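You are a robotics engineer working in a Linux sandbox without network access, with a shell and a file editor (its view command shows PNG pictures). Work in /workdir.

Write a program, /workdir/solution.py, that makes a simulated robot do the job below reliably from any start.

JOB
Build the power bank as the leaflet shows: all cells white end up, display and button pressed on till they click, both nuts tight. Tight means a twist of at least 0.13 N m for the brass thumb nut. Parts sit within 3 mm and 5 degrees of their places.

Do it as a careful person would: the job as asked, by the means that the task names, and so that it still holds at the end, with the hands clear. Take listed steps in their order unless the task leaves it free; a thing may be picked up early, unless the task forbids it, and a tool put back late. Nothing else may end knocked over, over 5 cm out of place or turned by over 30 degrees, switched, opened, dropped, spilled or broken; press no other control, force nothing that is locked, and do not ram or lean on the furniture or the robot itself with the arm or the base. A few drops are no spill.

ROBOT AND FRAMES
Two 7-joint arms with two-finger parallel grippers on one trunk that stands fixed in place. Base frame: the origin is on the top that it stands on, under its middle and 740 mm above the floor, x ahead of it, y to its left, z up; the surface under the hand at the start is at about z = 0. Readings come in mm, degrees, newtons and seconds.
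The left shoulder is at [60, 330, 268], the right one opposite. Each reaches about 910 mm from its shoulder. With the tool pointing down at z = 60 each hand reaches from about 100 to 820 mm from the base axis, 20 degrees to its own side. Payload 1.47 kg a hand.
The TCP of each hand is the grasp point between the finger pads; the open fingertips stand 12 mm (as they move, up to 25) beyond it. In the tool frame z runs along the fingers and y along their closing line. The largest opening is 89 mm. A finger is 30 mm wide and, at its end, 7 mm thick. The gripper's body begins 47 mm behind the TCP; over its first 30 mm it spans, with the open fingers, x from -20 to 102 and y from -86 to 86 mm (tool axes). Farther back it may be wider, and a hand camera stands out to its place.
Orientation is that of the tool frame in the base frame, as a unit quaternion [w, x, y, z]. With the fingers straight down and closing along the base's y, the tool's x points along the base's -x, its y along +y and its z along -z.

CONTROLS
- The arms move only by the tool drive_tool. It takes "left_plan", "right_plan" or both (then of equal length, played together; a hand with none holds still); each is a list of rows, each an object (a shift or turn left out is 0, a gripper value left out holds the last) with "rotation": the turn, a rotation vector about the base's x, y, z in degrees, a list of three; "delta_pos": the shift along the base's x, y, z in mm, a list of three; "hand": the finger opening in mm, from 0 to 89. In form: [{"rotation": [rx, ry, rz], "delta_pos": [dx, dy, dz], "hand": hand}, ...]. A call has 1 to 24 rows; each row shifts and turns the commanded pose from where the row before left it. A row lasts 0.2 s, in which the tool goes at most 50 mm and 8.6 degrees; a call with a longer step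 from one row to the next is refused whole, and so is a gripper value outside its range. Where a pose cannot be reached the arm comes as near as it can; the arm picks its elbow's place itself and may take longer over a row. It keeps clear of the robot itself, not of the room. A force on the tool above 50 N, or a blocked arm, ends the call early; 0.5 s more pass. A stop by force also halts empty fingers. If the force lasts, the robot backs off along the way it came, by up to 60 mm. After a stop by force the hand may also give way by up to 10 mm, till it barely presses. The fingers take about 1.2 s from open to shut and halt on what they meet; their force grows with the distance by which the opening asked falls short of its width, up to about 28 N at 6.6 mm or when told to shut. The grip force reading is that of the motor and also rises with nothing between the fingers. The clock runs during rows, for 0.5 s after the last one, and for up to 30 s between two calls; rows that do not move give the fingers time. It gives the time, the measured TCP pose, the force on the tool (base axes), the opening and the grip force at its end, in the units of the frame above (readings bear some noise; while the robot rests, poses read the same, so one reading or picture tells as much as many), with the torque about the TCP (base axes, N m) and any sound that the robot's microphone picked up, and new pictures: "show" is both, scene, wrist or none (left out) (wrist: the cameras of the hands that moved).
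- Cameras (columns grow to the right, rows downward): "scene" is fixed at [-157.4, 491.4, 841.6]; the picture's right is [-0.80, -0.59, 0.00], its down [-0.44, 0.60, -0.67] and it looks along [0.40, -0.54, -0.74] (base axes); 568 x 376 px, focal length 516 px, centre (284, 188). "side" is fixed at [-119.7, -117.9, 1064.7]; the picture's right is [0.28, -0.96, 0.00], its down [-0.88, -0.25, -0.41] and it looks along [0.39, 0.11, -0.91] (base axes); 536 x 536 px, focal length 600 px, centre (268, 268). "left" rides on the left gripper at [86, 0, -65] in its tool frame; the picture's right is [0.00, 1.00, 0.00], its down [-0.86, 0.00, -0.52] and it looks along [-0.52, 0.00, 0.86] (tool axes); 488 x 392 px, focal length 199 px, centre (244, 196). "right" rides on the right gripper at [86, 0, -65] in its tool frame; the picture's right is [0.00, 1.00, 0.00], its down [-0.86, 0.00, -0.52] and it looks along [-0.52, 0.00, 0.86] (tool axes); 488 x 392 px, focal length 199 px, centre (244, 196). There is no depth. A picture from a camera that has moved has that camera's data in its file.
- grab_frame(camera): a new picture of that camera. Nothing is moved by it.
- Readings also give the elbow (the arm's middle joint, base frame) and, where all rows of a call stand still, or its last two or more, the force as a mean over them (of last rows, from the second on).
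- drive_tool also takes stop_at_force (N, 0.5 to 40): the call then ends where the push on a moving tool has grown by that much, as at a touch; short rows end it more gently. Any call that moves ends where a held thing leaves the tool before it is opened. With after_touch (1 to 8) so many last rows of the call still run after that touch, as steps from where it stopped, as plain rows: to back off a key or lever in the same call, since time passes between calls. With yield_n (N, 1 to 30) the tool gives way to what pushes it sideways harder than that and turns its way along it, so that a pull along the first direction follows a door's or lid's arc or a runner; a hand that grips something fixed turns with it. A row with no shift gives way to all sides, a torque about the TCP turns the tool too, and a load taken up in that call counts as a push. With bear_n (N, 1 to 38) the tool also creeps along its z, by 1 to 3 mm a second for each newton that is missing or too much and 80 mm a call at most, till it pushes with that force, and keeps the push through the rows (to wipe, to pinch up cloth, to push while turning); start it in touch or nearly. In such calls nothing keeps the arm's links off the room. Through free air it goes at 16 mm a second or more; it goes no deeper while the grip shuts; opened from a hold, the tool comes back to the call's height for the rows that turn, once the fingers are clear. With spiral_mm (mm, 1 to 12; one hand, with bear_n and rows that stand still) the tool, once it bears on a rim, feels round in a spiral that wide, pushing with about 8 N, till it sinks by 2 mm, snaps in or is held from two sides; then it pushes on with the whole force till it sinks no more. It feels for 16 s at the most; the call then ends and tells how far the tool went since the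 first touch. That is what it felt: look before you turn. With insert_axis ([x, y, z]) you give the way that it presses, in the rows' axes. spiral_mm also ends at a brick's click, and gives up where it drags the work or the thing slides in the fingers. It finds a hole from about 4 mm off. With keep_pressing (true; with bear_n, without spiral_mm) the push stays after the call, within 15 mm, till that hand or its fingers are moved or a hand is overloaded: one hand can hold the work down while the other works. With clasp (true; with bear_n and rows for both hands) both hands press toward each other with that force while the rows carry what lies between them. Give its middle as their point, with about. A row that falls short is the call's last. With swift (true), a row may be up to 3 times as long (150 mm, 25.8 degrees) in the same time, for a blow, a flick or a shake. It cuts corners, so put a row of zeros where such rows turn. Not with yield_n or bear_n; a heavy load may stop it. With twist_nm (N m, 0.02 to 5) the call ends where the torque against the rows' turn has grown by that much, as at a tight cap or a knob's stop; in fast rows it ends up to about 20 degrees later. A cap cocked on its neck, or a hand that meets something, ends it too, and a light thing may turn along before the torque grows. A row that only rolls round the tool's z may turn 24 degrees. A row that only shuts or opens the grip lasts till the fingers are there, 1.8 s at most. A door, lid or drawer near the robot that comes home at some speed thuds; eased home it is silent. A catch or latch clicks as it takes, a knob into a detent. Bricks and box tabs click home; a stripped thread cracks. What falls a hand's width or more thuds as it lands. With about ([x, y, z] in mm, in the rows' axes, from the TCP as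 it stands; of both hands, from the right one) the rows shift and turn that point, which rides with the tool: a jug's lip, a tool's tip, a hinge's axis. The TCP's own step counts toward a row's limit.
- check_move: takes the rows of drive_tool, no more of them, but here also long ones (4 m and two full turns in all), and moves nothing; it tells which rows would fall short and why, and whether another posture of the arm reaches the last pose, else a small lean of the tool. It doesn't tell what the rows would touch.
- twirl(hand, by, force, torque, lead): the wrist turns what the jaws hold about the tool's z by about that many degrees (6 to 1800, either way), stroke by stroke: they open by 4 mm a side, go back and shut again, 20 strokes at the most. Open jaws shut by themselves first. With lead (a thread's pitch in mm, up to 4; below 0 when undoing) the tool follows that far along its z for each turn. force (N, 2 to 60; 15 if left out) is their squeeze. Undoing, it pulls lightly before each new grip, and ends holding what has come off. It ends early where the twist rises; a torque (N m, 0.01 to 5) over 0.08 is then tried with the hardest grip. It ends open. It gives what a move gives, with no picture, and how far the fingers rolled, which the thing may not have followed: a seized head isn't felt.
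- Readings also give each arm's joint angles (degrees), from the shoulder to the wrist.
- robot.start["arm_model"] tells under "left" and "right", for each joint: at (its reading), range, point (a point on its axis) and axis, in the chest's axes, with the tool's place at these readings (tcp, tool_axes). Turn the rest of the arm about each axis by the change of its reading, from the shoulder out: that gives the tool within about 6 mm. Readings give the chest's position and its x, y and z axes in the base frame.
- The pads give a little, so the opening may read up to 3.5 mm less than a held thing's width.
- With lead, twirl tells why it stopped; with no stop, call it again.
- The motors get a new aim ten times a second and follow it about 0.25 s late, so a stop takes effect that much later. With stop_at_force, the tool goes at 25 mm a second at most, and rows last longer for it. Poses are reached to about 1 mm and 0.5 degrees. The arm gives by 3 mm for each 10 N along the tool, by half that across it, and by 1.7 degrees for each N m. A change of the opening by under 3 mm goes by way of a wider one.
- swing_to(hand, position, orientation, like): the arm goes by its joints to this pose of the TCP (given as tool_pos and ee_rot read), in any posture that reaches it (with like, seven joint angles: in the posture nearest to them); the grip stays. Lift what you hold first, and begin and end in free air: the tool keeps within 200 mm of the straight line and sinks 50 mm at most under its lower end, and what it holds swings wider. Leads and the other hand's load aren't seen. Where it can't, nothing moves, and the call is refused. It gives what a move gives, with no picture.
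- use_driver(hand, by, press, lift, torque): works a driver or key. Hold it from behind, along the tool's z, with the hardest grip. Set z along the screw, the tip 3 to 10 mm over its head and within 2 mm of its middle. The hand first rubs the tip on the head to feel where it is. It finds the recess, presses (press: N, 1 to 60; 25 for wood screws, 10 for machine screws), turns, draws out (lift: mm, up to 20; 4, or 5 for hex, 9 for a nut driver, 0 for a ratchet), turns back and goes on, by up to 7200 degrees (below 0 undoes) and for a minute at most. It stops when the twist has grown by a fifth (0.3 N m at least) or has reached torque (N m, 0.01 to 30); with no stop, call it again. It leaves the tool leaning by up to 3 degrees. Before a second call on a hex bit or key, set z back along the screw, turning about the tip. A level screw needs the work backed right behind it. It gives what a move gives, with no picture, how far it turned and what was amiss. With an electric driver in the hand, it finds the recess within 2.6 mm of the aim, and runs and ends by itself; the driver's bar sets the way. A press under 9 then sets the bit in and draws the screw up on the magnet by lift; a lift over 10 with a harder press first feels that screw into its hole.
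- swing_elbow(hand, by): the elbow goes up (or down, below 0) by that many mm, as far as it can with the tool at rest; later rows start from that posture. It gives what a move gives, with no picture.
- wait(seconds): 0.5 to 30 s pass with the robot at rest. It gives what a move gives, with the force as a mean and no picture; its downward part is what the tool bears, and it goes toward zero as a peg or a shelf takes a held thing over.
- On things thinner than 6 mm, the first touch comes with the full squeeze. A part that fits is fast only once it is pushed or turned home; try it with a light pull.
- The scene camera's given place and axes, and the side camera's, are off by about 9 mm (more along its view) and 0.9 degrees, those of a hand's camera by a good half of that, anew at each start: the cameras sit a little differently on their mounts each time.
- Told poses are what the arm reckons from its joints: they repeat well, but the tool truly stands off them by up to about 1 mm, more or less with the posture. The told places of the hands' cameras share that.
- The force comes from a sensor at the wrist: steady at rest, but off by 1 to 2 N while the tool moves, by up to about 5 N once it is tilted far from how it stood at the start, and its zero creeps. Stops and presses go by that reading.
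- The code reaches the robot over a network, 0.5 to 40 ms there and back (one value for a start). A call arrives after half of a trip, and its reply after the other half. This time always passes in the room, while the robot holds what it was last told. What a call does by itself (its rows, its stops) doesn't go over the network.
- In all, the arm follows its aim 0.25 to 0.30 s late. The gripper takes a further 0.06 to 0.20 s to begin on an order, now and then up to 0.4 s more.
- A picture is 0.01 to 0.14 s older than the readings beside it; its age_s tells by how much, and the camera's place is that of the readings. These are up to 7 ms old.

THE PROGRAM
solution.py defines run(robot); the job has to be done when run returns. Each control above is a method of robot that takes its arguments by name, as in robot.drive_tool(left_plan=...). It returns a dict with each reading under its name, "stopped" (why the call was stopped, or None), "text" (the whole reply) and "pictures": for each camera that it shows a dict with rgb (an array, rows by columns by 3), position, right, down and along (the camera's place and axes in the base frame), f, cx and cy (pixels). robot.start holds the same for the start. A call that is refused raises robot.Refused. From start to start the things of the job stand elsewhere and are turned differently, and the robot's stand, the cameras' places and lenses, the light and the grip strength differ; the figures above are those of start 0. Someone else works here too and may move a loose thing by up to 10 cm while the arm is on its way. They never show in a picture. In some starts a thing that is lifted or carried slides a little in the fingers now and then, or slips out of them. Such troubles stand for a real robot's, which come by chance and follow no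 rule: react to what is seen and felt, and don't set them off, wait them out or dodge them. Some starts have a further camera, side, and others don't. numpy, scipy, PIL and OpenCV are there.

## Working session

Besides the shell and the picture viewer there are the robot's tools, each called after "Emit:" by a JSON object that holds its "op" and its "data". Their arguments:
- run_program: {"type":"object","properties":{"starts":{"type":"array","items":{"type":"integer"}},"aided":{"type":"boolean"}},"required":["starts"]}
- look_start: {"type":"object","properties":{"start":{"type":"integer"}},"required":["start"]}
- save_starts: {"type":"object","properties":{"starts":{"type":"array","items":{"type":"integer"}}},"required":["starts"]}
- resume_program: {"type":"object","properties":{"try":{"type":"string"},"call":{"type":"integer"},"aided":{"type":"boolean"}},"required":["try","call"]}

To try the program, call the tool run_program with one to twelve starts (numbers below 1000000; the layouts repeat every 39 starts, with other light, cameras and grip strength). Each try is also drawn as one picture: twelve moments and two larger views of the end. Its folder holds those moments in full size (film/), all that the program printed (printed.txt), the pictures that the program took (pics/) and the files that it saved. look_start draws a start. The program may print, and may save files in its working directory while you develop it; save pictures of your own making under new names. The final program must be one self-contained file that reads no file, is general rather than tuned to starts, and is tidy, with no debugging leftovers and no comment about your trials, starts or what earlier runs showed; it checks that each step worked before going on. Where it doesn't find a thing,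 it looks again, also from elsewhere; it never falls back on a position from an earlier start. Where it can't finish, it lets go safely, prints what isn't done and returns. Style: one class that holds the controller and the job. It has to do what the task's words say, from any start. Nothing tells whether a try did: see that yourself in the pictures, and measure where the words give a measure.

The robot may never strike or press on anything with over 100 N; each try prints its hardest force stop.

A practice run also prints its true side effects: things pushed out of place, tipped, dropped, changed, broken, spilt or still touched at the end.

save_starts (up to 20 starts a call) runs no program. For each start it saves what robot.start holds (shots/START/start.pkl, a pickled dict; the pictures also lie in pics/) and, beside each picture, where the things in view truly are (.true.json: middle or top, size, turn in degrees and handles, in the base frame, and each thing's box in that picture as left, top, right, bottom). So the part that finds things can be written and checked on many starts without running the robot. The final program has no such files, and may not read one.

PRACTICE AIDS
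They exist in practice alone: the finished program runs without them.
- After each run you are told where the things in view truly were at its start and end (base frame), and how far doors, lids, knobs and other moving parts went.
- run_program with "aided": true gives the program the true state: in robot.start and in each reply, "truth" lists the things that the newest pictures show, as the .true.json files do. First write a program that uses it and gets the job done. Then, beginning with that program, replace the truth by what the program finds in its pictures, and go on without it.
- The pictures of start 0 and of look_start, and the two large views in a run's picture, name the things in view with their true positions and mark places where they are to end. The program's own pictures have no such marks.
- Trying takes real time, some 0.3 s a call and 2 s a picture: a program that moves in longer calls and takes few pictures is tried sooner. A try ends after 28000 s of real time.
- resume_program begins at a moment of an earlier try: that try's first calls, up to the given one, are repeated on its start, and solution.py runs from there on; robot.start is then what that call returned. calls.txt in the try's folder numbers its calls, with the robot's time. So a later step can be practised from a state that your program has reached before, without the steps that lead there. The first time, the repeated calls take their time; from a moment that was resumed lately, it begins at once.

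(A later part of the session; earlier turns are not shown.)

```bash
cd /workdir && ls && wc -l src/*.py && cat fc2.py && cat why.py && cat off.py
```

```text
__pycache__
allpos.py
bound.pkl
build.sh
bundle0.py
bundle1.py
bundle2.py
calib0.pkl
carve.pkl
carve.py
carvev.py
ck.py
ck2.py
ck3.py
ck4.py
ck5.py
ck6.py
cols.py
core.py
d1.txt
d2.txt
data.py
det1.py
det2.py
det3.py
dev.py
dev_load.py
dims.py
dry.py
dry1.txt
dry2.txt
dryt.py
ed.py
exp_a.py
exp_b.py
exp_ck.py
exp_collect.py
exp_lib.py
exp_run.py
exp_sp.py
exp_survey.py
exp_sw.py
fc.py
fc2.py
fing.py
gaps.py
ih.py
kin0.py
lg.py
lib0.py
lib1.py
m1.py
models0.py
mv.py
nb.py
off.py
ortho.py
parts1.py
pics
poses1.pkl
post.py
runs
shots
slides.py
solution.py
sph.py
src
src_v1
src_v2
src_v3
src_v4
start0
t1.py
t2.py
t3.py
t4.py
t5.py
t6.py
t7.py
t8.py
t9.py
tools.py
tr.sh
tries.py
v
vd.py
why.py
why2.py
  115 src/10_geometry.py
  140 src/20_robot.py
  163 src/30_edges.py
  177 src/35_parts.py
  264 src/40_finding.py
  299 src/50_motion.py
  209 src/60_seeing.py
  523 src/70_handling.py
 1890 total
from off import *
from off import _print,_p
import time
for run,p in (('039_start30',(174,289,9)),('039_start36',(412,84,9))):
    b=st(run,-1); es=lg.entries('runs/'+run)[-9:]; vs=[lg.view(globals(),e,b.posts()) for e in es]
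    b.look_round=lambda *a:vs; b.search(CELL,shift(*p)); _print([(t.kind.name,_p(t.pose)) for t in b.things if t.kind.part is CELL])
    for k in range(2):
        t0=time.time(); p=b.choose(CELL); _print(p.cost,time.time()-t0)
        _print(p.thing.kind.name,p.hand,tilt_of(p.grip.pose),p.grip.pose[:3,3],p.posture.round(),p.spots and _p(p.goal))
        if p.spots: p.thing.kind,p.thing.pose=p.thing.kind.part,p.goal
from off import *
from off import _print
def why(b,name,near=None,slant=True,n=8):
    ts=[t for t in b.things if t.kind.name.endswith(name)]
    t=min(ts,key=lambda t:np.linalg.norm(t.pose[:2,3]-near)) if near else ts[0]
    _print(t.kind.name,_p(t.pose),'room',[ (s.pose[:3,3].round()) for s in b.room[:3]],'near',[(o.kind.name,round(distance(o.pose,t.pose))) for o in b.things+b.built if 0<distance(o.pose,t.pose)<130])
    for grip in t.kind.grips[:n]:
        picks=b.pick_options(t,grip,True); s='  grip %.1f x %.0f slant %.0f picks %d'%(grip.cost,grip.pose[0,3],tilt_of(grip.pose),len(picks))
        if picks: s+=' min %.1f'%min(p.cost for p in picks)
        for h in HANDS:
            sh=hand_shape(grip.width+9); c,o,p=b.best_approach(h,picks,sh,b.joints(h)); s+=' | %s %.1f'%(h,c)
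            if p is not None: s+=' (opt %.1f gap %.0f) %s'%(o.cost,b.arm_gaps(h,solve_joints(b.arms[h],o.way[-1],p,6)[0],sh)[0],p.round())
        _print(s)
    return t
if __name__=='__main__':
    b=st('037_start21',-1); t=why(b,'lid',n=14)
    for extra,grip in grips_on(LID,False)[:4]:
        tool=t.pose@grip
        _print([ (o.kind.name,b.column_gaps(tool,57,b.solids([o]),upright=3)[0].round(1)) for o in b.things+b.built if b.column_gaps(tool,57,b.solids([o]),upright=3)[0]<10],[b.column_gaps(tool,57,[r],upright=3)[0].round(1) for r in b.room])
import glob,sys,os
os.chdir('/workdir')
exec(open('/workdir/core.py').read()); exec(open('/workdir/dev.py').read())
import lg
def st(run,k=-1):
    fs=sorted(glob.glob('runs/%s/state_*.pkl'%run))
    f=fs[k] if abs(k)<25 else 'runs/%s/state_%04d.pkl'%(run,k)
    b=_restore(None,f,fs[0])
    if not b.overview: b.overview=[lg.view(globals(),dict(e,mount=b.mounts[e['cam']]),b.posts()) for e in lg.entries('runs/'+run) if e['tag']=='']
    return b
def show(b):
    for h in HANDS: print(' ',h,b.joints(h),_p(b.tool(h)),b.loads[h] and b.loads[h].kind.name,'gap',b.travel_gaps(h,b.joints(h)[None],b.shape(h)),b.arm_gaps(h,b.joints(h)[None],b.shape(h)))
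__all__=[k for k in globals() if not k.startswith('__')]
```

```bash
cd /workdir && cat src/10_geometry.py src/20_robot.py src/35_parts.py
```

```text
import cv2
import numpy as np
from scipy.spatial.transform import Rotation
from types import SimpleNamespace

# ----------------------------------------------------------------------------------------------
# Poses (4 x 4, mm and degrees) and solids
# ----------------------------------------------------------------------------------------------

HANDS = ("left", "right")
DOWN = np.diag([-1.0, 1.0, -1.0, 1.0])


def shift(x=0.0, y=0.0, z=0.0):
    pose = np.eye(4)
    pose[:3, 3] = x, y, z
    return pose


def turn(x=0.0, y=0.0, z=0.0):
    pose = np.eye(4)
    pose[:3, :3] = Rotation.from_rotvec([x, y, z], degrees=True).as_matrix()
    return pose


def inverse(pose):
    result = np.eye(4)
    result[:3, :3] = pose[:3, :3].T
    result[:3, 3] = -pose[:3, :3].T @ pose[:3, 3]
    return result


def apply(pose, points):
    """Points (n, 3) moved by one pose, or by each of a stack of poses."""
    return np.asarray(points) @ np.swapaxes(pose[..., :3, :3], -1, -2) + pose[..., None, :3, 3]


def step_between(start, end):
    """Shift and rotation vector from one pose to another, in the axes that both are given in."""
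    rotation = Rotation.from_matrix(end[:3, :3] @ start[:3, :3].T).as_rotvec(degrees=True)
    return end[:3, 3] - start[:3, 3], rotation


def stepped(pose, delta, rotation):
    result = turn(*rotation) @ pose
    result[:3, 3] = pose[:3, 3] + delta
    return result


def poses_between(start, end, mm, degrees):
    delta, rotation = step_between(start, end)
    count = max(1, int(np.ceil(max(np.linalg.norm(delta) / mm, np.linalg.norm(rotation) / degrees))))
    return [stepped(start, delta * k / count, rotation * k / count) for k in range(1, count + 1)]


def yaw_of(pose):
    return np.degrees(np.arctan2(pose[1, 0], pose[0, 0]))


def tilt_of(pose):
    return np.degrees(np.arccos(np.clip(abs(pose[2, 2]), 0, 1)))


def level(pose, z=None):
    """The upright pose at the same place and with the same yaw."""
    return shift(pose[0, 3], pose[1, 3], pose[2, 3] if z is None else z) @ turn(z=yaw_of(pose))


def distance(a, b):
    return float(np.linalg.norm(a[:3, 3] - b[:3, 3]))


def prism(length, width, bottom, top, radius=0.0, x=0.0, y=0.0):
    """An upright block with rounded corners; a cylinder if the radius is half its width."""
    return SimpleNamespace(pose=shift(x, y, (bottom + top) / 2), radius=radius,
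                           half=np.array([length, width, top - bottom]) / 2)


def cylinder(diameter, bottom, top, x=0.0, y=0.0):
    return prism(diameter, diameter, bottom, top, diameter / 2, x, y)


def placed(pose, solids):
    return [SimpleNamespace(pose=pose @ s.pose, radius=s.radius, half=s.half) for s in solids]


def depth_outside(solid, points):
    """Signed distance of points from a solid."""
    local = np.abs((points - solid.pose[:3, 3]) @ solid.pose[:3, :3]) - solid.half
    x, y, z = local[..., 0] + solid.radius, local[..., 1] + solid.radius, local[..., 2]
    flat = np.hypot(np.maximum(x, 0), np.maximum(y, 0)) + np.minimum(np.maximum(x, y), 0) - solid.radius
    return np.hypot(np.maximum(flat, 0), np.maximum(z, 0)) + np.minimum(np.maximum(flat, z), 0)


def gap_to(solids, centres, radii, limit=40.0):
    """Smallest gap, up to limit, between the solids and each set of balls (..., n, 3)."""
    gap = np.full(centres.shape[:-2], limit)
    low, high = centres.reshape(-1, 3).min(0), centres.reshape(-1, 3).max(0)
    for solid in solids:
        reach = np.abs(solid.pose[:3, :3]) @ solid.half + limit + np.max(radii)
        if (solid.pose[:3, 3] + reach > low).all() and (solid.pose[:3, 3] - reach < high).all():
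            gap = np.minimum(gap, (depth_outside(solid, centres) - radii).min(-1))
    return gap


def gap_between(centres, radii, others, other_radii):
    """Smallest gap between two sets of balls."""
    apart = np.linalg.norm(centres[..., :, None, :] - others[..., None, :, :], axis=-1)
    return (apart - radii[:, None] - other_radii).min((-1, -2))


def grid(*axes):
    return np.stack(np.meshgrid(*axes, indexing="ij"), -1).reshape(-1, len(axes)).astype(float)


# ----------------------------------------------------------------------------------------------
# The robot's shape and kinematics
# ----------------------------------------------------------------------------------------------

# Balls that cover the right arm with all joints at zero: link, centre from the arm's foot, radius.
ARM_BALLS = np.array([
    (1, 0, 0, 267, 52), (2, 0, 72, 267, 52), (2, 0, 72, 330, 50), (2, 0, 72, 390, 55), (2, 0, 0, 435, 48),
    (3, 5, 0, 480, 46), (3, 30, 0, 525, 48), (3, 52, 15, 561, 52),
    (4, 52, -72, 561, 62), (4, 15, -68, 600, 56), (4, -25, -62, 640, 56), (4, -25, -15, 675, 46),
    (4, -25, 0, 715, 44), (5, -25, 0, 750, 42), (5, -25, -35, 795, 42), (5, -25, -70, 845, 38),
    (5, -25, -70, 903, 45), (6, -25, 5, 903, 48), (6, -65, 0, 903, 45), (6, -101, 0, 895, 52),
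    (6, -101, 0, 950, 42), (7, -101, 0, 985, 44)], float)
ARM_LINKS, ARM_RADII = ARM_BALLS[:, 0].astype(int), ARM_BALLS[:, 4]
ARM_FOOT = [cylinder(130, 0, 14), cylinder(96, 0, 267), prism(60, 60, 0, 60, 10, x=-60)]
FOOT_HULL = np.array([(16, 0, 69, 58), (14, 0, 147, 47), (-10, 0, 149, 56), (3, 0, 270, 63)], float)
CAMERA_POST = [cylinder(100, 0, 70), prism(172, 76, 60, 150, 25, x=-20)] + placed(
    shift(-15, 0, 150) @ turn(y=-14), [cylinder(44, 0, 640), prism(150, 150, 590, 740, 20)])
NOMINAL_MOUNT = np.array([[0, -0.8559, -0.5172, 86], [1, 0, 0, 0], [0, -0.5172, 0.8559, -65], [0, 0, 0, 1.0]])


def tip_reach(opening):
    """How far the fingertips stand beyond the TCP; the fingers move on an arc."""
    return np.sqrt(55.0 ** 2 - ((opening - 17.0) / 2) ** 2) - 29.8


def gripper_balls(opening):
    """Balls (x, y, z, radius) that cover the gripper in the tool frame, finest at the fingertips."""
    inner, tip = opening / 2, tip_reach(opening)
    elbow = np.array([np.interp(opening, (10, 45, 89), v) for v in ((51, 67, 82), (-44, -53, -71))])
    knuckle = np.array([inner + 11, tip - 47])
    across = np.linspace(-15, 15, 6)
    half = [grid(across, (inner + 1, inner + 6), (tip - 1, tip - 7), [1]),
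            grid(across[[0, 2, 3, 5]], (inner + 2, inner + 10.5), (tip - 16, tip - 26, tip - 36), [2]),
            grid((-8, 8), [knuckle[0]], [knuckle[1]], [9]),
            [(0, *(knuckle + (elbow - knuckle) * s), 12.5) for s in (0.3, 0.55, 0.8, 1.0)],
            grid((-10, 10), (14, 40), [-60], [13]), grid([0], [26], (-80, -110, -140), [32]),
            grid((-47,), [7], (-95, -115), [13]), grid((90, 104), [6], (-78, -88), [12])]
    half = np.concatenate([np.asarray(part, float) for part in half])
    middle = [(-10, 0, -60, 13), (10, 0, -60, 13), (0, 0, -125, 38), (0, 0, -165, 44),
              (45, 0, -114, 8), (62, 0, -104, 8), (77, 0, -95, 8)]
    return np.concatenate([half, half * (1, -1, 1, 1), middle])


def gripper_hull(opening):
    """Coarse balls round the gripper that the robot does not let into FOOT_HULL or into an arm."""
    tip = tip_reach(opening)
    half = np.array([(0, opening / 2 + 3, tip - 12, 30), (0, 0.39 * opening + 7, tip - 35, 33),
                     (0, 0.39 * opening + 47, tip - 84, 19)])
    return np.concatenate([half, half * (1, -1, 1, 1), [(-6, 0, -103, 61), (84, 0, -84, 36)]])


def gripper_blinds(opening):
    """Blocks that stand for the gripper where it hides things from its own camera."""
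    inner, tip = opening / 2 - 0.5, tip_reach(opening) - 2
    fingers = [block for side in (-1, 1) for block in (
        prism(32, 13, tip - 41, tip, y=side * (inner + 6.5)), prism(32, 60, -80, tip - 33, y=side * (inner + 33)))]
    return fingers + [prism(50, 110, -160, -47)]


def link_poses(points, axes, angles):
    """Displacement (n, 8, 4, 4) of each link for n sets of joint angles."""
    angles = np.radians(np.atleast_2d(angles))[..., None, None]
    cross = np.cross(np.eye(3), axes[:, None])
    joints = np.tile(np.eye(4), (len(angles), 7, 1, 1))
    joints[..., :3, :3] += np.sin(angles) * cross + (1 - np.cos(angles)) * (cross @ cross)
    joints[..., :3, 3] = points - (joints[..., :3, :3] @ points[..., None])[..., 0]
    links = [np.broadcast_to(np.eye(4), joints[:, 0].shape)]
    for k in range(7):
        links.append(links[-1] @ joints[:, k])
    return np.stack(links, 1)


def arm_from(model, chest):
    """The arm's description, brought to the posture with all joints at zero."""
    axes = np.array(model["axis"]) / np.linalg.norm(model["axis"], axis=1)[:, None]
    points = np.array(model["point"]) + chest
    links = link_poses(points, axes, -np.array(model["at"]))[0]
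    tool = shift(*(model["tcp"] + chest))
    tool[:3, :3] = Rotation.from_matrix(np.array(model["tool_axes"]).T).as_matrix()
    side = np.sign(axes[0, 2])
    foot = points[0] * (1, 1, 0)
    return SimpleNamespace(points=apply(links[1:], points[:, None])[:, 0], tool=links[7] @ tool,
                           axes=(links[1:, :3, :3] @ axes[..., None])[..., 0], side=side, foot=foot,
                           limits=np.array(model["range"]), balls=ARM_BALLS[:, 1:4] * (1, side, 1) + foot)


def arm_state(arm, angles):
    """Tool poses and the centres of the arm's balls for sets of joint angles."""
    links = link_poses(arm.points, arm.axes, angles)
    return links[:, 7] @ arm.tool, apply(links[:, ARM_LINKS], arm.balls[:, None])[:, :, 0]


def solve_joints(arm, target, angles, rounds):
    """Moves each set of joint angles to the target by the least motion; tells which got there."""
    angles = np.array(angles, float).reshape(-1, 7)
    for _ in range(rounds + 1):
        links = link_poses(arm.points, arm.axes, angles)
        tool = links[:, 7] @ arm.tool
        axes = (links[:, 1:, :3, :3] @ arm.axes[..., None])[..., 0]
        lever = tool[:, None, :3, 3] - apply(links[:, 1:], arm.points[:, None])[:, :, 0]
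        columns = np.concatenate([np.cross(axes, lever) / 300, axes], -1)
        rotation = Rotation.from_matrix(target[:3, :3] @ tool[:, :3, :3].transpose(0, 2, 1)).as_rotvec()
        error = np.c_[(target[:3, 3] - tool[:, :3, 3]) / 300, rotation]
        normal = columns.transpose(0, 2, 1) @ columns + 1e-4 * np.eye(6)
        change = (columns @ np.linalg.solve(normal, error[..., None]))[..., 0]
        angles += np.degrees(change / np.maximum(1, np.abs(change).max(1) / 0.5)[:, None])
    return angles, np.linalg.norm(error, axis=1) < 2e-3


def postures_for(arm, target, near):
    """Distinct postures in which the arm reaches the target, the elbow swung to various sides."""
    offset = target[:3, 3] - 200 * target[:3, 2] - arm.foot
    heading = np.degrees(np.arctan2(offset[1] * arm.side, offset[0]))
    seeds = [(heading - swivel * share, lean, swivel, 120, 0, 70, 0)
             for swivel, share in ((0, 0), (25, 0), (-25, 0), (45, 0.6), (-45, 0.6), (90, 0.6), (-90, 0.6))
             for lean in (-25, 30)]
    if np.hypot(*offset[:2]) < 330:
        seeds += [(heading - swivel, 10, swivel, 150, flip, -20, 0)
                  for swivel in (0, 70, -70) for flip in (150, -150, 100, -100)]
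    seeds = np.array(seeds + [near], float)
    tools = arm_state(arm, seeds)[0][:, :3]
    roll = np.arctan2(tools[..., 1] @ target[:3, 0], tools[..., 0] @ target[:3, 0])
    seeds[:, 6] += np.degrees(roll) * arm.side
    angles, reached = solve_joints(arm, target, seeds, 14)
    angles[:, ::2] = (angles[:, ::2] + 180) % 360 - 180
    distinct = []
    for posture in angles[reached & (joint_room(arm, angles) > 3)]:
        if all(np.abs(posture - other).max() > 8 for other in distinct):
            distinct.append(posture)
    return np.array(distinct).reshape(-1, 7)


def joint_room(arm, angles):
    return np.minimum(angles - arm.limits[:, 0], arm.limits[:, 1] - angles).min(-1)


def joint_line(start, end, degrees=3.0):
    return np.linspace(start, end, 2 + int(np.abs(end - start).max() / degrees))


# ----------------------------------------------------------------------------------------------
# The parts. Each one's origin is the middle of its underside, with x along its length.
# ----------------------------------------------------------------------------------------------

RODS = (-47.5, 47.5)
ROD_TOP = 108.0
BORES = grid((-31.5, -10.5, 10.5, 31.5), (-10.5, 10.5))
SLANTS = {0: 0, 20: 1.5, 35: 2.5, -25: 3, -35: 3.5, 42: 5, -42: 5}  # Degrees about the closing line, and their costs.
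NO_SLANT = {0: 0}
ALONG = (0, 14, -14, 27, -27, 38, -38)
UNSEEN, OTHER, BLUE, NAVY, PURPLE, RED, ORANGE, BRASS, GREEN, BROWN, WHITE, DARK = range(12)
SOLID_COLOURS = [OTHER, NAVY, PURPLE, RED, ORANGE, BRASS, GREEN, WHITE, DARK]


def mark(length, width, z, radius=0.0, x=0.0, y=0.0, shade=0):
    return edges_of(prism(length, width, z, z, radius, x, y), "mark", shade)


def spot(diameter, z, x=0.0, y=0.0, shade=-1):
    return mark(diameter, diameter, z, diameter / 2, x, y, shade)


def kind_of(name, colour, count, body, features, extras=(), shade=0, turns=2, leans=False):
    """turns is the number of ways round that look alike (0 if round); leans: it may lie aslant on a stand.

    upright is how far it has to be lifted straight up before it may go sideways. A kind that is a part which
    has fallen over names that part, and has the part's pose in its own frame as stance."""
    length, width, height = 2 * body.half[0], 2 * body.half[1], body.pose[2, 3] + body.half[2]
    kind = SimpleNamespace(name=name, colour=colour, count=count, length=length, width=width, height=height,
                           radius=body.radius, solids=[body, *extras], turns=turns, leans=leans,
                           grips=[], upright=3, stance=np.eye(4),
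                           edges=np.concatenate([edges_of(body, shade=shade), *features]))
    kind.part = kind
    return kind


def walls(top):
    return ([prism(114, 2.7, 0, top, y=y) for y in (-24.65, 24.65)]
            + [prism(2.7, 52, 0, top, x=x) for x in (-55.65, 55.65)])


def strips_and_holes(z):
    return [mark(76, 8, z + 0.25, y=y) for y in (-10.5, 10.5)] + [spot(4.9, z, x) for x in RODS]


BASE = kind_of("base", DARK, 1, prism(114, 52, 0, 12, 4),
               [mark(108.5, 46.5, 12, 2, shade=-1)] + [edges_of(cylinder(3.9, 14, ROD_TOP, x)) for x in RODS],
               [cylinder(4, 0, ROD_TOP, x) for x in RODS], shade=-1)
PLATE = kind_of("contact plate", GREEN, 1, prism(107, 45, 0, 5.1, 2.5), strips_and_holes(5.1), leans=True)
HOLDER = kind_of("cell holder", DARK, 1, prism(107, 45, 0, 24, 2.5),
                 [spot(19, 24, x, y) for x, y in BORES] + [spot(4.8, 24, x) for x in RODS], shade=-1)
CELL = kind_of("cell", PURPLE, 8, cylinder(18.1, 0.7, 64.2), [spot(13.7, 65, shade=1)], turns=0)
CAP = kind_of("cell cap", ORANGE, 1, prism(107, 45, 0, 14, 2.5), strips_and_holes(14))
SPACER = kind_of("spacer", WHITE, 2, cylinder(12, 0, 10), [spot(12, 10, shade=1), spot(5, 10)], turns=0)
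BOARD = kind_of("control board", NAVY, 1, prism(106, 43, 0, 2, 3),
                [spot(5, 2, x, shade=0) for x in RODS] + [mark(14, 6.5, 14, 0, -28, y, 1) for y in (-9, 9)]
                + [mark(14, 5, 8.4, x=6, shade=1), mark(20, 16, 4.8, x=6), mark(7, 7, 4.3, x=30, shade=1),
                   mark(9, 9, 5.2, 0, 27, 14)],
                [prism(14, 24.5, 2, 14, x=-28), prism(4, 9, 2, 14, x=-14), prism(20, 16, 2, 4.8, x=6),
                 prism(14, 5, 2, 8.4, x=6), prism(7, 7, 2, 9, x=30), prism(9, 9, 2, 5.2, 0, 27, 14)],
                turns=1, leans=True)
BUTTON = kind_of("button", RED, 1, cylinder(11.2, 0, 11.2), [spot(11, 11.2, shade=0)], turns=0)
DISPLAY = kind_of("display", WHITE, 1, prism(26.3, 20.2, 0, 9.7, 0.5),
                  [mark(26.4, 20.4, 9.7, shade=1), mark(22.5, 16.5, 9.7, shade=-1)])
CASE = kind_of("case", WHITE, 1, prism(114, 52, 0, 80, 4),
               [mark(114, 52, 80, 4, shade=1), mark(108.5, 46.4, 80, 2, shade=-1)])
LID = kind_of("lid", DARK, 1, prism(114, 52, 0, 8, 4),
              [spot(4.8, 8, x) for x in RODS] + [mark(15, 7.6, 8, 2, -28, y) for y in (-9, 9)]
              + [mark(28, 22, 8, 2, 6), spot(13.9, 8, 30, shade=0), mark(5, 10.6, 8, 2.4, -14, shade=-1)],
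              turns=1, leans=True)
NUT = kind_of("thumb nut", BRASS, 2, cylinder(18, 0, 9.9), [spot(18, 9.8, shade=0), spot(5, 9.5)], turns=0)
FALLEN_CELL = kind_of("fallen cell", PURPLE, 0, prism(64, 18, 0, 13), [])
RACK = kind_of("rack", BROWN, 1, prism(190, 90, 0, 16, 2), [mark(190, 90, 16, 2)])
TRAY = kind_of("tray", BRASS, 1, prism(110, 90, 0, 20, 10), [])
PARTS = (BASE, PLATE, HOLDER, CELL, CAP, SPACER, BOARD, BUTTON, DISPLAY, CASE, LID, NUT)


def load_balls(kind, in_hand):
    """Balls that cover a held thing, in the tool frame."""
    balls = []
    for solid in placed(in_hand, kind.solids):
        inner = np.maximum(solid.half - 4, 0)
        balls += list(apply(solid.pose, grid(*(np.linspace(-h, h, 1 + int(np.ceil(h / 14))) for h in inner))))
    return np.c_[balls, np.full(len(balls), 5.5)]


def hand_shape(opening, load=None):
    """The gripper with what it holds, as balls in the tool frame."""
    balls = gripper_balls(opening)
    if load:
        balls = np.concatenate([balls, load_balls(load.kind, load.in_hand)])
    return SimpleNamespace(centres=balls[:, :3], radii=balls[:, 3], bulk=balls[balls[:, 3] > 5], hull=gripper_hull(opening))


def held_by(kind, width, tips, offsets=(0,), yaws=(0,), slants=SLANTS, hanging=0):
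    """Adds a way to hold a part: the width between the fingers, their tips' height, their places and turns on it.

    The first way is the one to fit it with. Further ones, and slanting grips, serve to fetch it from a tight place.
    A slanting hand holds a low part with the lower corner of its fingers, a tall one with the upper corner."""
    first, corner = not kind.grips, -6 if tips > 30 else 10
    kind.grips += [SimpleNamespace(width=width, tips=tips, hanging=max(tips, hanging), fits=first and not slant,
                                   cost=slants[slant] + abs(x - offsets[0]) / 9 + 4 * (not first),
                                   pose=shift(x, 0, tips + abs(slant) / 20) @ turn(z=yaw) @ DOWN @ turn(y=slant)
                                   @ shift(corner * np.sign(slant), 0, -tip_reach(width)))
                   for slant in slants for x in offsets for yaw in yaws]
    kind.grips.sort(key=lambda grip: grip.cost)


def goes_to(kind, seats, entry, guide, drop=0):
    """The part's seats on the base, the height at which it begins to fit tightly, and the part it fits there.

    drop is how far above its seat the part may be let go if the fingers cannot follow it all the way."""
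    vars(kind).update(seats=[shift(*seat) for seat in seats], entry=entry, guide=guide, drop=drop)


BASE.solids[:1] = [prism(114, 52, 0, 3, 4)] + walls(12)
CASE.solids[:1] = walls(80)
CELL.upright = 20
ON_ITS_SIDE = shift(-32.5, 0, 9.05) @ turn(y=90)
vars(FALLEN_CELL).update(part=CELL, stance=ON_ITS_SIDE, solids=placed(ON_ITS_SIDE, CELL.solids),
                         edges=placed_edges(ON_ITS_SIDE, sleeve_edges(cylinder(17.2, 1, 64))))
held_by(BASE, 52, 4, (-16, 16, 0))
held_by(BASE, 4, 72, RODS[:1], (90, -90))
held_by(PLATE, 45, 0.5, ALONG, slants=NO_SLANT)
held_by(HOLDER, 45, 9, ALONG)
held_by(CELL, 18.2, 52)
held_by(FALLEN_CELL, 18.2, 3, (10, 20, -5, -18), (0, 180), {45: 0, -45: 0, 33: 2, -33: 2, 55: 2, -55: 2}, 60)
held_by(CAP, 45, 2, ALONG)
held_by(SPACER, 12, 2)
held_by(BOARD, 24.5, 4, (-28,), (0, 180), NO_SLANT)
held_by(BOARD, 23, 7.5, (-23.5,), (90, -90))
held_by(BUTTON, 11.2, 4)
held_by(DISPLAY, 20.2, 2.5, (0, 5, -5))
held_by(CASE, 52, 55, ALONG)
held_by(LID, 52, 1, ALONG, (0, 180), NO_SLANT)
held_by(NUT, 18, 3.5)
goes_to(PLATE, [(0, 0, 3)], ROD_TOP, BASE, drop=17)
goes_to(HOLDER, [(0, 0, 8)], ROD_TOP, BASE)
goes_to(CELL, [(x, y, 8) for x, y in BORES], 32, HOLDER, drop=16)
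goes_to(CAP, [(0, 0, 61)], ROD_TOP, BASE)
goes_to(SPACER, [(x, 0, 75) for x in RODS], ROD_TOP, BASE)
goes_to(BOARD, [(0, 0, 85)], ROD_TOP, BASE)
goes_to(BUTTON, [(30, 0, 89.3)], 95, BOARD)
goes_to(DISPLAY, [(6, 0, 89.6)], 95, BOARD)
goes_to(CASE, [(0, 0, 12)], 88, CAP)
goes_to(LID, [(0, 0, 92)], ROD_TOP, CASE)
goes_to(NUT, [(x, 0, 100) for x in RODS], ROD_TOP, LID)
BASE.drop = 0
BOARD.seats.append(BOARD.seats[0] @ turn(z=180))


def ways_round(kind):
    """The turns about its own upright axis that leave a part looking the same."""
    return [turn(z=yaw) for yaw in np.arange(0, 360, 360 / (kind.turns or 24))]


def as_if_flat(thing):
    """In a leaning thing's own frame, the level pose at the height of its lowest corner."""
    corners = apply(thing.pose, grid((-0.5, 0.5), (-0.5, 0.5), [0]) * (thing.kind.length, thing.kind.width, 0))
    return inverse(thing.pose) @ level(thing.pose, max(0.0, corners[:, 2].min()))


def top_of(kind):
    return max(solid.pose[2, 3] + solid.half[2] for solid in kind.solids)


def lifted(tool, height, upright=np.inf):
    """The tool raised by a height: straight up at first, and beyond upright mm back along its own axis."""
    slanting = max(0, height - upright)
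    return shift(*(tool[:3, 2] * slanting / tool[2, 2])) @ shift(z=height - slanting) @ tool


def above(tool, hanging=0.0, upright=np.inf):
    """The pose over the given one at which the fingers, and what hangs from them, pass over everything."""
    return lifted(tool, max(0, CLEAR_HEIGHT + 26 + max(hanging, 0) - tool[2, 3]), upright)
```

```bash
cd /workdir && cat src/50_motion.py
```

```text
# ----------------------------------------------------------------------------------------------
# The controller and the job
# ----------------------------------------------------------------------------------------------

CLEAR_HEIGHT = 125.0  # Above this the hand passes over everything that stands on the table.
NUT_TORQUE = 0.17
NUT_PITCH = 0.7
ATTEMPTS = 10
EASY_COST = 8.0
SEARCH_OFFSETS = ((0, 0), (0, 0), (2, 0), (-2, 0), (0, 1.5), (0, -1.5))
RISES = np.array([6, 14, 25, 40, 60, 85, 120])
ASIDE = ((-45, 45, 0), (-45, -45, 0), (-45, 0, 0), (0, 50, 0), (0, -50, 0))
PARKED = np.array([150, 14, 10, 8, 0, 40, 0.0])
VIA_RANGE = np.array([(-165, -40, -95, 40, -165, -80, -165), (165, 35, 95, 170, 165, 150, 165)])
CLUTTER = prism(4000, 4000, -100, CLEAR_HEIGHT - 10)


class PowerBankBuilder:
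    """Steps that go wrong raise RuntimeError; the step is then taken up again from what is seen."""

    def __init__(self, robot):
        self.robot = robot
        self.readings = dict(robot.start)
        chest = np.array(robot.start["chest position"])
        self.arms = {hand: arm_from(robot.start["arm_model"][hand], chest) for hand in HANDS}
        self.aims = {hand: self.tool(hand) for hand in HANDS}
        self.parked = {hand: arm_state(self.arms[hand], PARKED)[1][0] for hand in HANDS}
        self.loads = {hand: None for hand in HANDS}
        self.mounts = {hand: mount_by_fingers(robot.start["pictures"][hand]) for hand in HANDS}
        self.random = np.random.default_rng(0)
        self.room = []
        self.things = []
        self.overview = []
        self.built = []
        self.vacated = []
        self.heard = ""

    # ------------------------------------------------------------------ readings and plain moves

    def call(self, control, **arguments):
        reply = getattr(self.robot, control)(**arguments)
        self.readings.update({key: value for key, value in reply.items() if key.startswith(HANDS)})
        self.heard += str(reply.get("heard", ""))
        return reply

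    def tool(self, hand):
        w, x, y, z = self.readings[hand + "_ee_rot"]
        pose = shift(*self.readings[hand + "_tool_pos"])
        pose[:3, :3] = Rotation.from_quat([x, y, z, w]).as_matrix()
        return pose

    def joints(self, hand):
        return np.array(self.readings[hand + "_joint angles"], float)

    def width(self, hand):
        return self.readings[hand + "_gripper_width"]

    def force(self, hand):
        return np.array(self.readings[hand + "_ft_force"])

    def drive(self, hand, poses, opening=None, **options):
        """Takes the commanded pose through the given ones; returns why it stopped early, if it did."""
        for first in range(0, len(poses), 24):
            line, rows = [self.aims[hand]] + poses[first:first + 24], []
            for start, end in zip(line, line[1:]):
                delta, rotation = step_between(start, end)
                rows.append({"delta_pos": delta.tolist(), "rotation": rotation.tolist()})
            if opening is not None:
                rows[0]["hand"] = float(opening)
            stopped = self.call("drive_tool", **{hand + "_plan": rows}, **options)["stopped"]
            self.aims[hand] = line[-1]
            if stopped:
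                self.aims[hand] = self.tool(hand)
                if "left the tool" in stopped and self.loads[hand]:
                    self.loads[hand].slipped = True
                if "row's line" in stopped:
                    dense = [p for a, b in zip(line, line[1:]) for p in [a] + poses_between(a, b, 0.1, 1)]
                    self.aims[hand] = min(dense, key=lambda pose: distance(pose, self.tool(hand)))
                return stopped
        return None

    def move(self, hand, target, mm=45.0):
        """A straight move through free air."""
        for _ in range(2):
            stopped = self.drive(hand, poses_between(self.aims[hand], target, mm, 8))
            if stopped:
                raise RuntimeError(stopped)
            if distance(self.tool(hand), target) < 4:
                return
            self.aims[hand] = self.tool(hand)
        raise RuntimeError("the hand fell short of its aim")

    def settle(self, hand, target, point):
        """The arm stops up to a millimetre off. Comes down anew until a point of the tool is where it belongs."""
        aim = target
        for attempt in range(6):
            away = shift(*self.random.uniform((-1, -1, 5), (1, 1, 11))) @ aim
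            stopped = self.drive(hand, poses_between(self.aims[hand], away, 15, 4) + [away, aim, aim, aim])
            if stopped:
                raise RuntimeError(stopped)
            miss = (apply(target, [point]) - apply(self.tool(hand), [point]))[0] * (1, 1, 0)
            trace("miss", miss[:2])
            if np.linalg.norm(miss) < 0.3 + 0.06 * attempt:
                return
            aim = shift(*(0.3 * miss)) @ aim

    def feel(self, hand, delta, force, mm):
        """Shifts the hand in rows of so many mm until the push on it has grown by the force; tells if it did."""
        target = shift(*delta) @ self.aims[hand]
        stopped = self.drive(hand, poses_between(self.aims[hand], target, mm, 8), stop_at_force=force)
        if stopped and "as much as was asked" not in stopped:
            raise RuntimeError(stopped)
        return bool(stopped)

    def ease_down(self, hand, force):
        """Presses down for a second while the hand gives way sideways, so that chamfers centre what it holds."""
        stopped = self.drive(hand, [self.aims[hand]] * 5, bear_n=force, yield_n=1)
        self.aims[hand] = self.tool(hand)
        if stopped:
            raise RuntimeError(stopped)

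    def can_move(self, hand, *targets):
        """Asks the robot whether it can take the hand through these poses on straight lines."""
        rows = []
        for start, end in zip((self.aims[hand],) + targets, targets):
            delta, rotation = step_between(start, end)
            rows += [{"delta_pos": (delta / 6).tolist(), "rotation": (rotation / 6).tolist()}] * 6
        return "fall short" not in self.call("check_move", **{hand + "_plan": rows})["text"]

    def creep(self, hand, target):
        """A slow straight move among the things, which ends at any touch."""
        if self.drive(hand, poses_between(self.aims[hand], target, 5, 4), stop_at_force=4):
            raise RuntimeError("the hand met something on its way")

    def set_opening(self, hand, opening):
        self.drive(hand, [self.aims[hand]], opening)

    def swing(self, hand, posture, target=None):
        target = arm_state(self.arms[hand], posture)[0][0] if target is None else target
        x, y, z, w = Rotation.from_matrix(target[:3, :3]).as_quat().tolist()
        stopped = self.call("swing_to", hand=hand, position=target[:3, 3].tolist(), orientation=[w, x, y, z],
                            like=posture.tolist())["stopped"]
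        self.aims[hand] = self.tool(hand) if stopped else target
        if stopped:
            raise RuntimeError(stopped)

    # ------------------------------------------------------------------ keeping clear

    def shape(self, hand):
        return hand_shape(self.width(hand), self.loads[hand])

    def foot(self, hand):
        return placed(shift(*self.arms[hand].foot), ARM_FOOT)

    def posts(self):
        return CAMERA_POST + self.foot("left") + self.foot("right")

    def arm_gaps(self, hand, postures, shape):
        """For each posture, how much more than the least safe gap arm and hand have to the room and the robot."""
        other = HANDS[hand == "left"]
        tools, centres = arm_state(self.arms[hand], postures)

        def links(chosen):
            return centres[:, chosen], ARM_RADII[chosen]

        feet = np.concatenate([FOOT_HULL[:, :3] + arm.foot for arm in self.arms.values()]), np.tile(FOOT_HULL[:, 3], 2)
        hull = apply(tools, shape.hull[:, :3]), shape.hull[:, 3]
        bulk = apply(tools, shape.bulk[:, :3]), shape.bulk[:, 3]
        wrist = links(ARM_BALLS[:, 3] > 780)
        parked = self.parked[other][ARM_LINKS > 1], ARM_RADII[ARM_LINKS > 1]
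        by_feet = gap_between(*hull, *feet)  # Known only roughly; close to its limit the robot has the last word.
        return np.minimum.reduce([
            np.where(gap_to([CLUTTER], *links(ARM_LINKS < 7)) > 0, gap_to(self.room, centres, ARM_RADII, 60.0) - 10, -1),
            gap_to(CAMERA_POST, centres, ARM_RADII),
            gap_to(self.foot(other), centres, ARM_RADII, 60.0) - 22,
            gap_between(centres, ARM_RADII, self.parked[other], ARM_RADII) - 22,
            gap_between(*wrist, *feet) - 5,
            gap_between(*wrist, *links((ARM_LINKS == 2) | (ARM_LINKS == 3))) - 5,
            np.maximum(by_feet - 2, (by_feet + 10) / 3),
            gap_between(*hull, *links((ARM_LINKS == 2) | (ARM_LINKS == 3))) - 5,
            gap_between(*hull, *parked) - 5,
            gap_between(*bulk, *links((ARM_LINKS < 6) & (ARM_BALLS[:, 3] < 800))) - 12])

    def travel_gaps(self, hand, postures, shape):
        """For each posture the smallest gap of arm and hand on a way above the things on the table."""
        other = HANDS[hand == "left"]
        tools, centres = arm_state(self.arms[hand], postures)
        hand_centres = apply(tools, shape.centres)
        solids = self.room + self.posts() + [CLUTTER]
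        gap = np.minimum(self.arm_gaps(hand, postures, shape), gap_to(solids, hand_centres, shape.radii))
        other_tool, other_centres = arm_state(self.arms[other], self.joints(other))
        other_centres = np.concatenate([other_centres[0], apply(other_tool[0], [(0, 0, -40), (20, 0, -100)])])
        other_radii = np.r_[ARM_RADII, 95, 100]
        coarse = (shape.radii > 5) | (np.arange(len(shape.radii)) % 4 == 0)
        return np.minimum(gap, gap_between(np.concatenate([centres, hand_centres[:, coarse]], 1),
                                           np.r_[ARM_RADII, shape.radii[coarse]], other_centres, other_radii))

    def route(self, hand, goal, direct):
        """Postures that lead to the goal by clear, straight joint moves, or None."""
        arm, start, shape = self.arms[hand], self.joints(hand), self.shape(hand)
        ends = np.array([start, goal])
        end_gaps = self.travel_gaps(hand, ends, shape)
        if end_gaps[1] < 0:
            return None

        def clear(a, b):
            line = joint_line(a, b)
            away = np.abs(line[:, None] - ends)[..., :6].max(-1)
            needed = np.minimum(12.0, (np.minimum(end_gaps, 12) - 2 + 0.25 * np.maximum(away - 6, 0)).min(1))
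            places = arm_state(arm, line)[0][:, :3, 3]
            chord = np.linspace(places[0], places[-1], len(places))
            return (np.linalg.norm(places - chord, axis=1).max() < 170
                    and places[:, 2].min() > min(places[0, 2], places[-1, 2]) - 40
                    and (self.travel_gaps(hand, line, shape) >= needed).all())

        if direct and clear(start, goal):
            return [goal]
        trees = [[[start]], [[goal]]]
        for attempt in range(400):
            sample = start + (goal - start) * self.random.uniform(size=7)
            sample += self.random.normal(size=7) * (12 + attempt / 6) * np.array([1, 1, 1, 1, 0.5, 1, 0])
            sample[[1, 3]] -= self.random.uniform(0, 20), self.random.uniform(0, 30)
            sample = np.clip(sample, *VIA_RANGE)
            if sample[5] < -10 and abs(sample[4]) < 90 or self.travel_gaps(hand, sample, shape)[0] < 12:
                continue
            joined = []
            for tree in trees:
                nearest = sorted(tree, key=lambda path: np.abs(path[-1] - sample).sum() + 100 * len(path))[:2]
                path = next((path for path in nearest if clear(path[-1], sample)), None)
                if path:
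                    tree.append(path + [sample])
                    joined.append(path)
            if len(joined) == 2:
                way, short = joined[0] + [sample] + joined[1][::-1], [0]
                while short[-1] < len(way) - 1:
                    short.append(next(k for k in range(len(way) - 1 - (short == [0]), short[-1], -1)
                                      if k == short[-1] + 1 or clear(way[short[-1]], way[k])))
                return [way[k] for k in short[1:]]
        return None

    def is_parked(self, hand):
        return np.abs(PARKED - self.joints(hand))[:6].max() < 20

    def park(self, hand):
        """Stands the arm upright, out of the other one's way."""
        if not self.is_parked(hand):
            self.follow_route(hand, np.r_[PARKED[:6], self.joints(hand)[6].clip(-150, 150)])

    def follow_route(self, hand, posture, target=None):
        """Swings along a route, and plans anew where the robot refuses a move or takes another posture than asked."""
        direct, last_moves = True, 0
        for _ in range(14):
            way = self.route(hand, posture, direct)
            if way is None or last_moves > 4:
                break
            try:
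                for via in way[:-1]:
                    self.swing(hand, via)
                    if np.abs(self.joints(hand) - via).max() > 15:
                        break
                else:
                    last_moves += 1
                    return self.swing(hand, posture, target)
            except self.robot.Refused:
                direct = False
        raise RuntimeError("no clear way for the %s arm" % hand)

    def travel(self, hand, posture, target, opening=None):
        """Brings the hand to a pose above the things on the table, in the given posture."""
        self.park(HANDS[hand == "left"])
        if opening is not None and abs(opening - self.width(hand)) > 1.5:
            self.set_opening(hand, opening)
        self.follow_route(hand, posture, target)

    def best_posture(self, hand, poses, shape, near=None):
        """The cost and the posture of the arm at the first pose from which it best follows them all."""
        arm = self.arms[hand]
        near = self.joints(hand) if near is None else near
        resting = near[3] < 20
        near = np.r_[30, 0, 0, 100, 0, 90, near[6]] if resting else near
        if any(np.linalg.norm(apply(pose, [(0, 0, -250)]) - arm.points[1]) > 740 for pose in poses):
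            return np.inf, None
        postures = current = postures_for(arm, poses[0], near)
        if not len(postures):
            return np.inf, None
        gap, room = self.arm_gaps(hand, current, shape) - 5, joint_room(arm, current)
        for pose in [p for a, b in zip(poses, poses[1:]) for p in poses_between(a, b, 55, 15)]:
            if gap.max() < 2:
                return np.inf, None
            current, reached = solve_joints(arm, pose, current, 3)
            gap = np.minimum(gap, np.where(reached, self.arm_gaps(hand, current, shape), -1))
            room = np.minimum(room, joint_room(arm, current))
        stretch = np.maximum(0, 55 - np.minimum(postures[:, 3], current[:, 3]))
        cost = (np.abs(postures - near).max(1) / 60 + np.abs(postures[:, [2, 4]]).sum(1) / 90
                + np.maximum(0, 25 - gap) / 5 + 2 * np.maximum(0, 5 - gap) + np.maximum(0, 20 - room) / 4 + stretch / 8
                + 4 * (np.abs(postures[:, 4]) > 75) + resting)
        cost[(gap < 2) | (room < 3)] = np.inf
        return cost.min(), postures[cost.argmin()]
```

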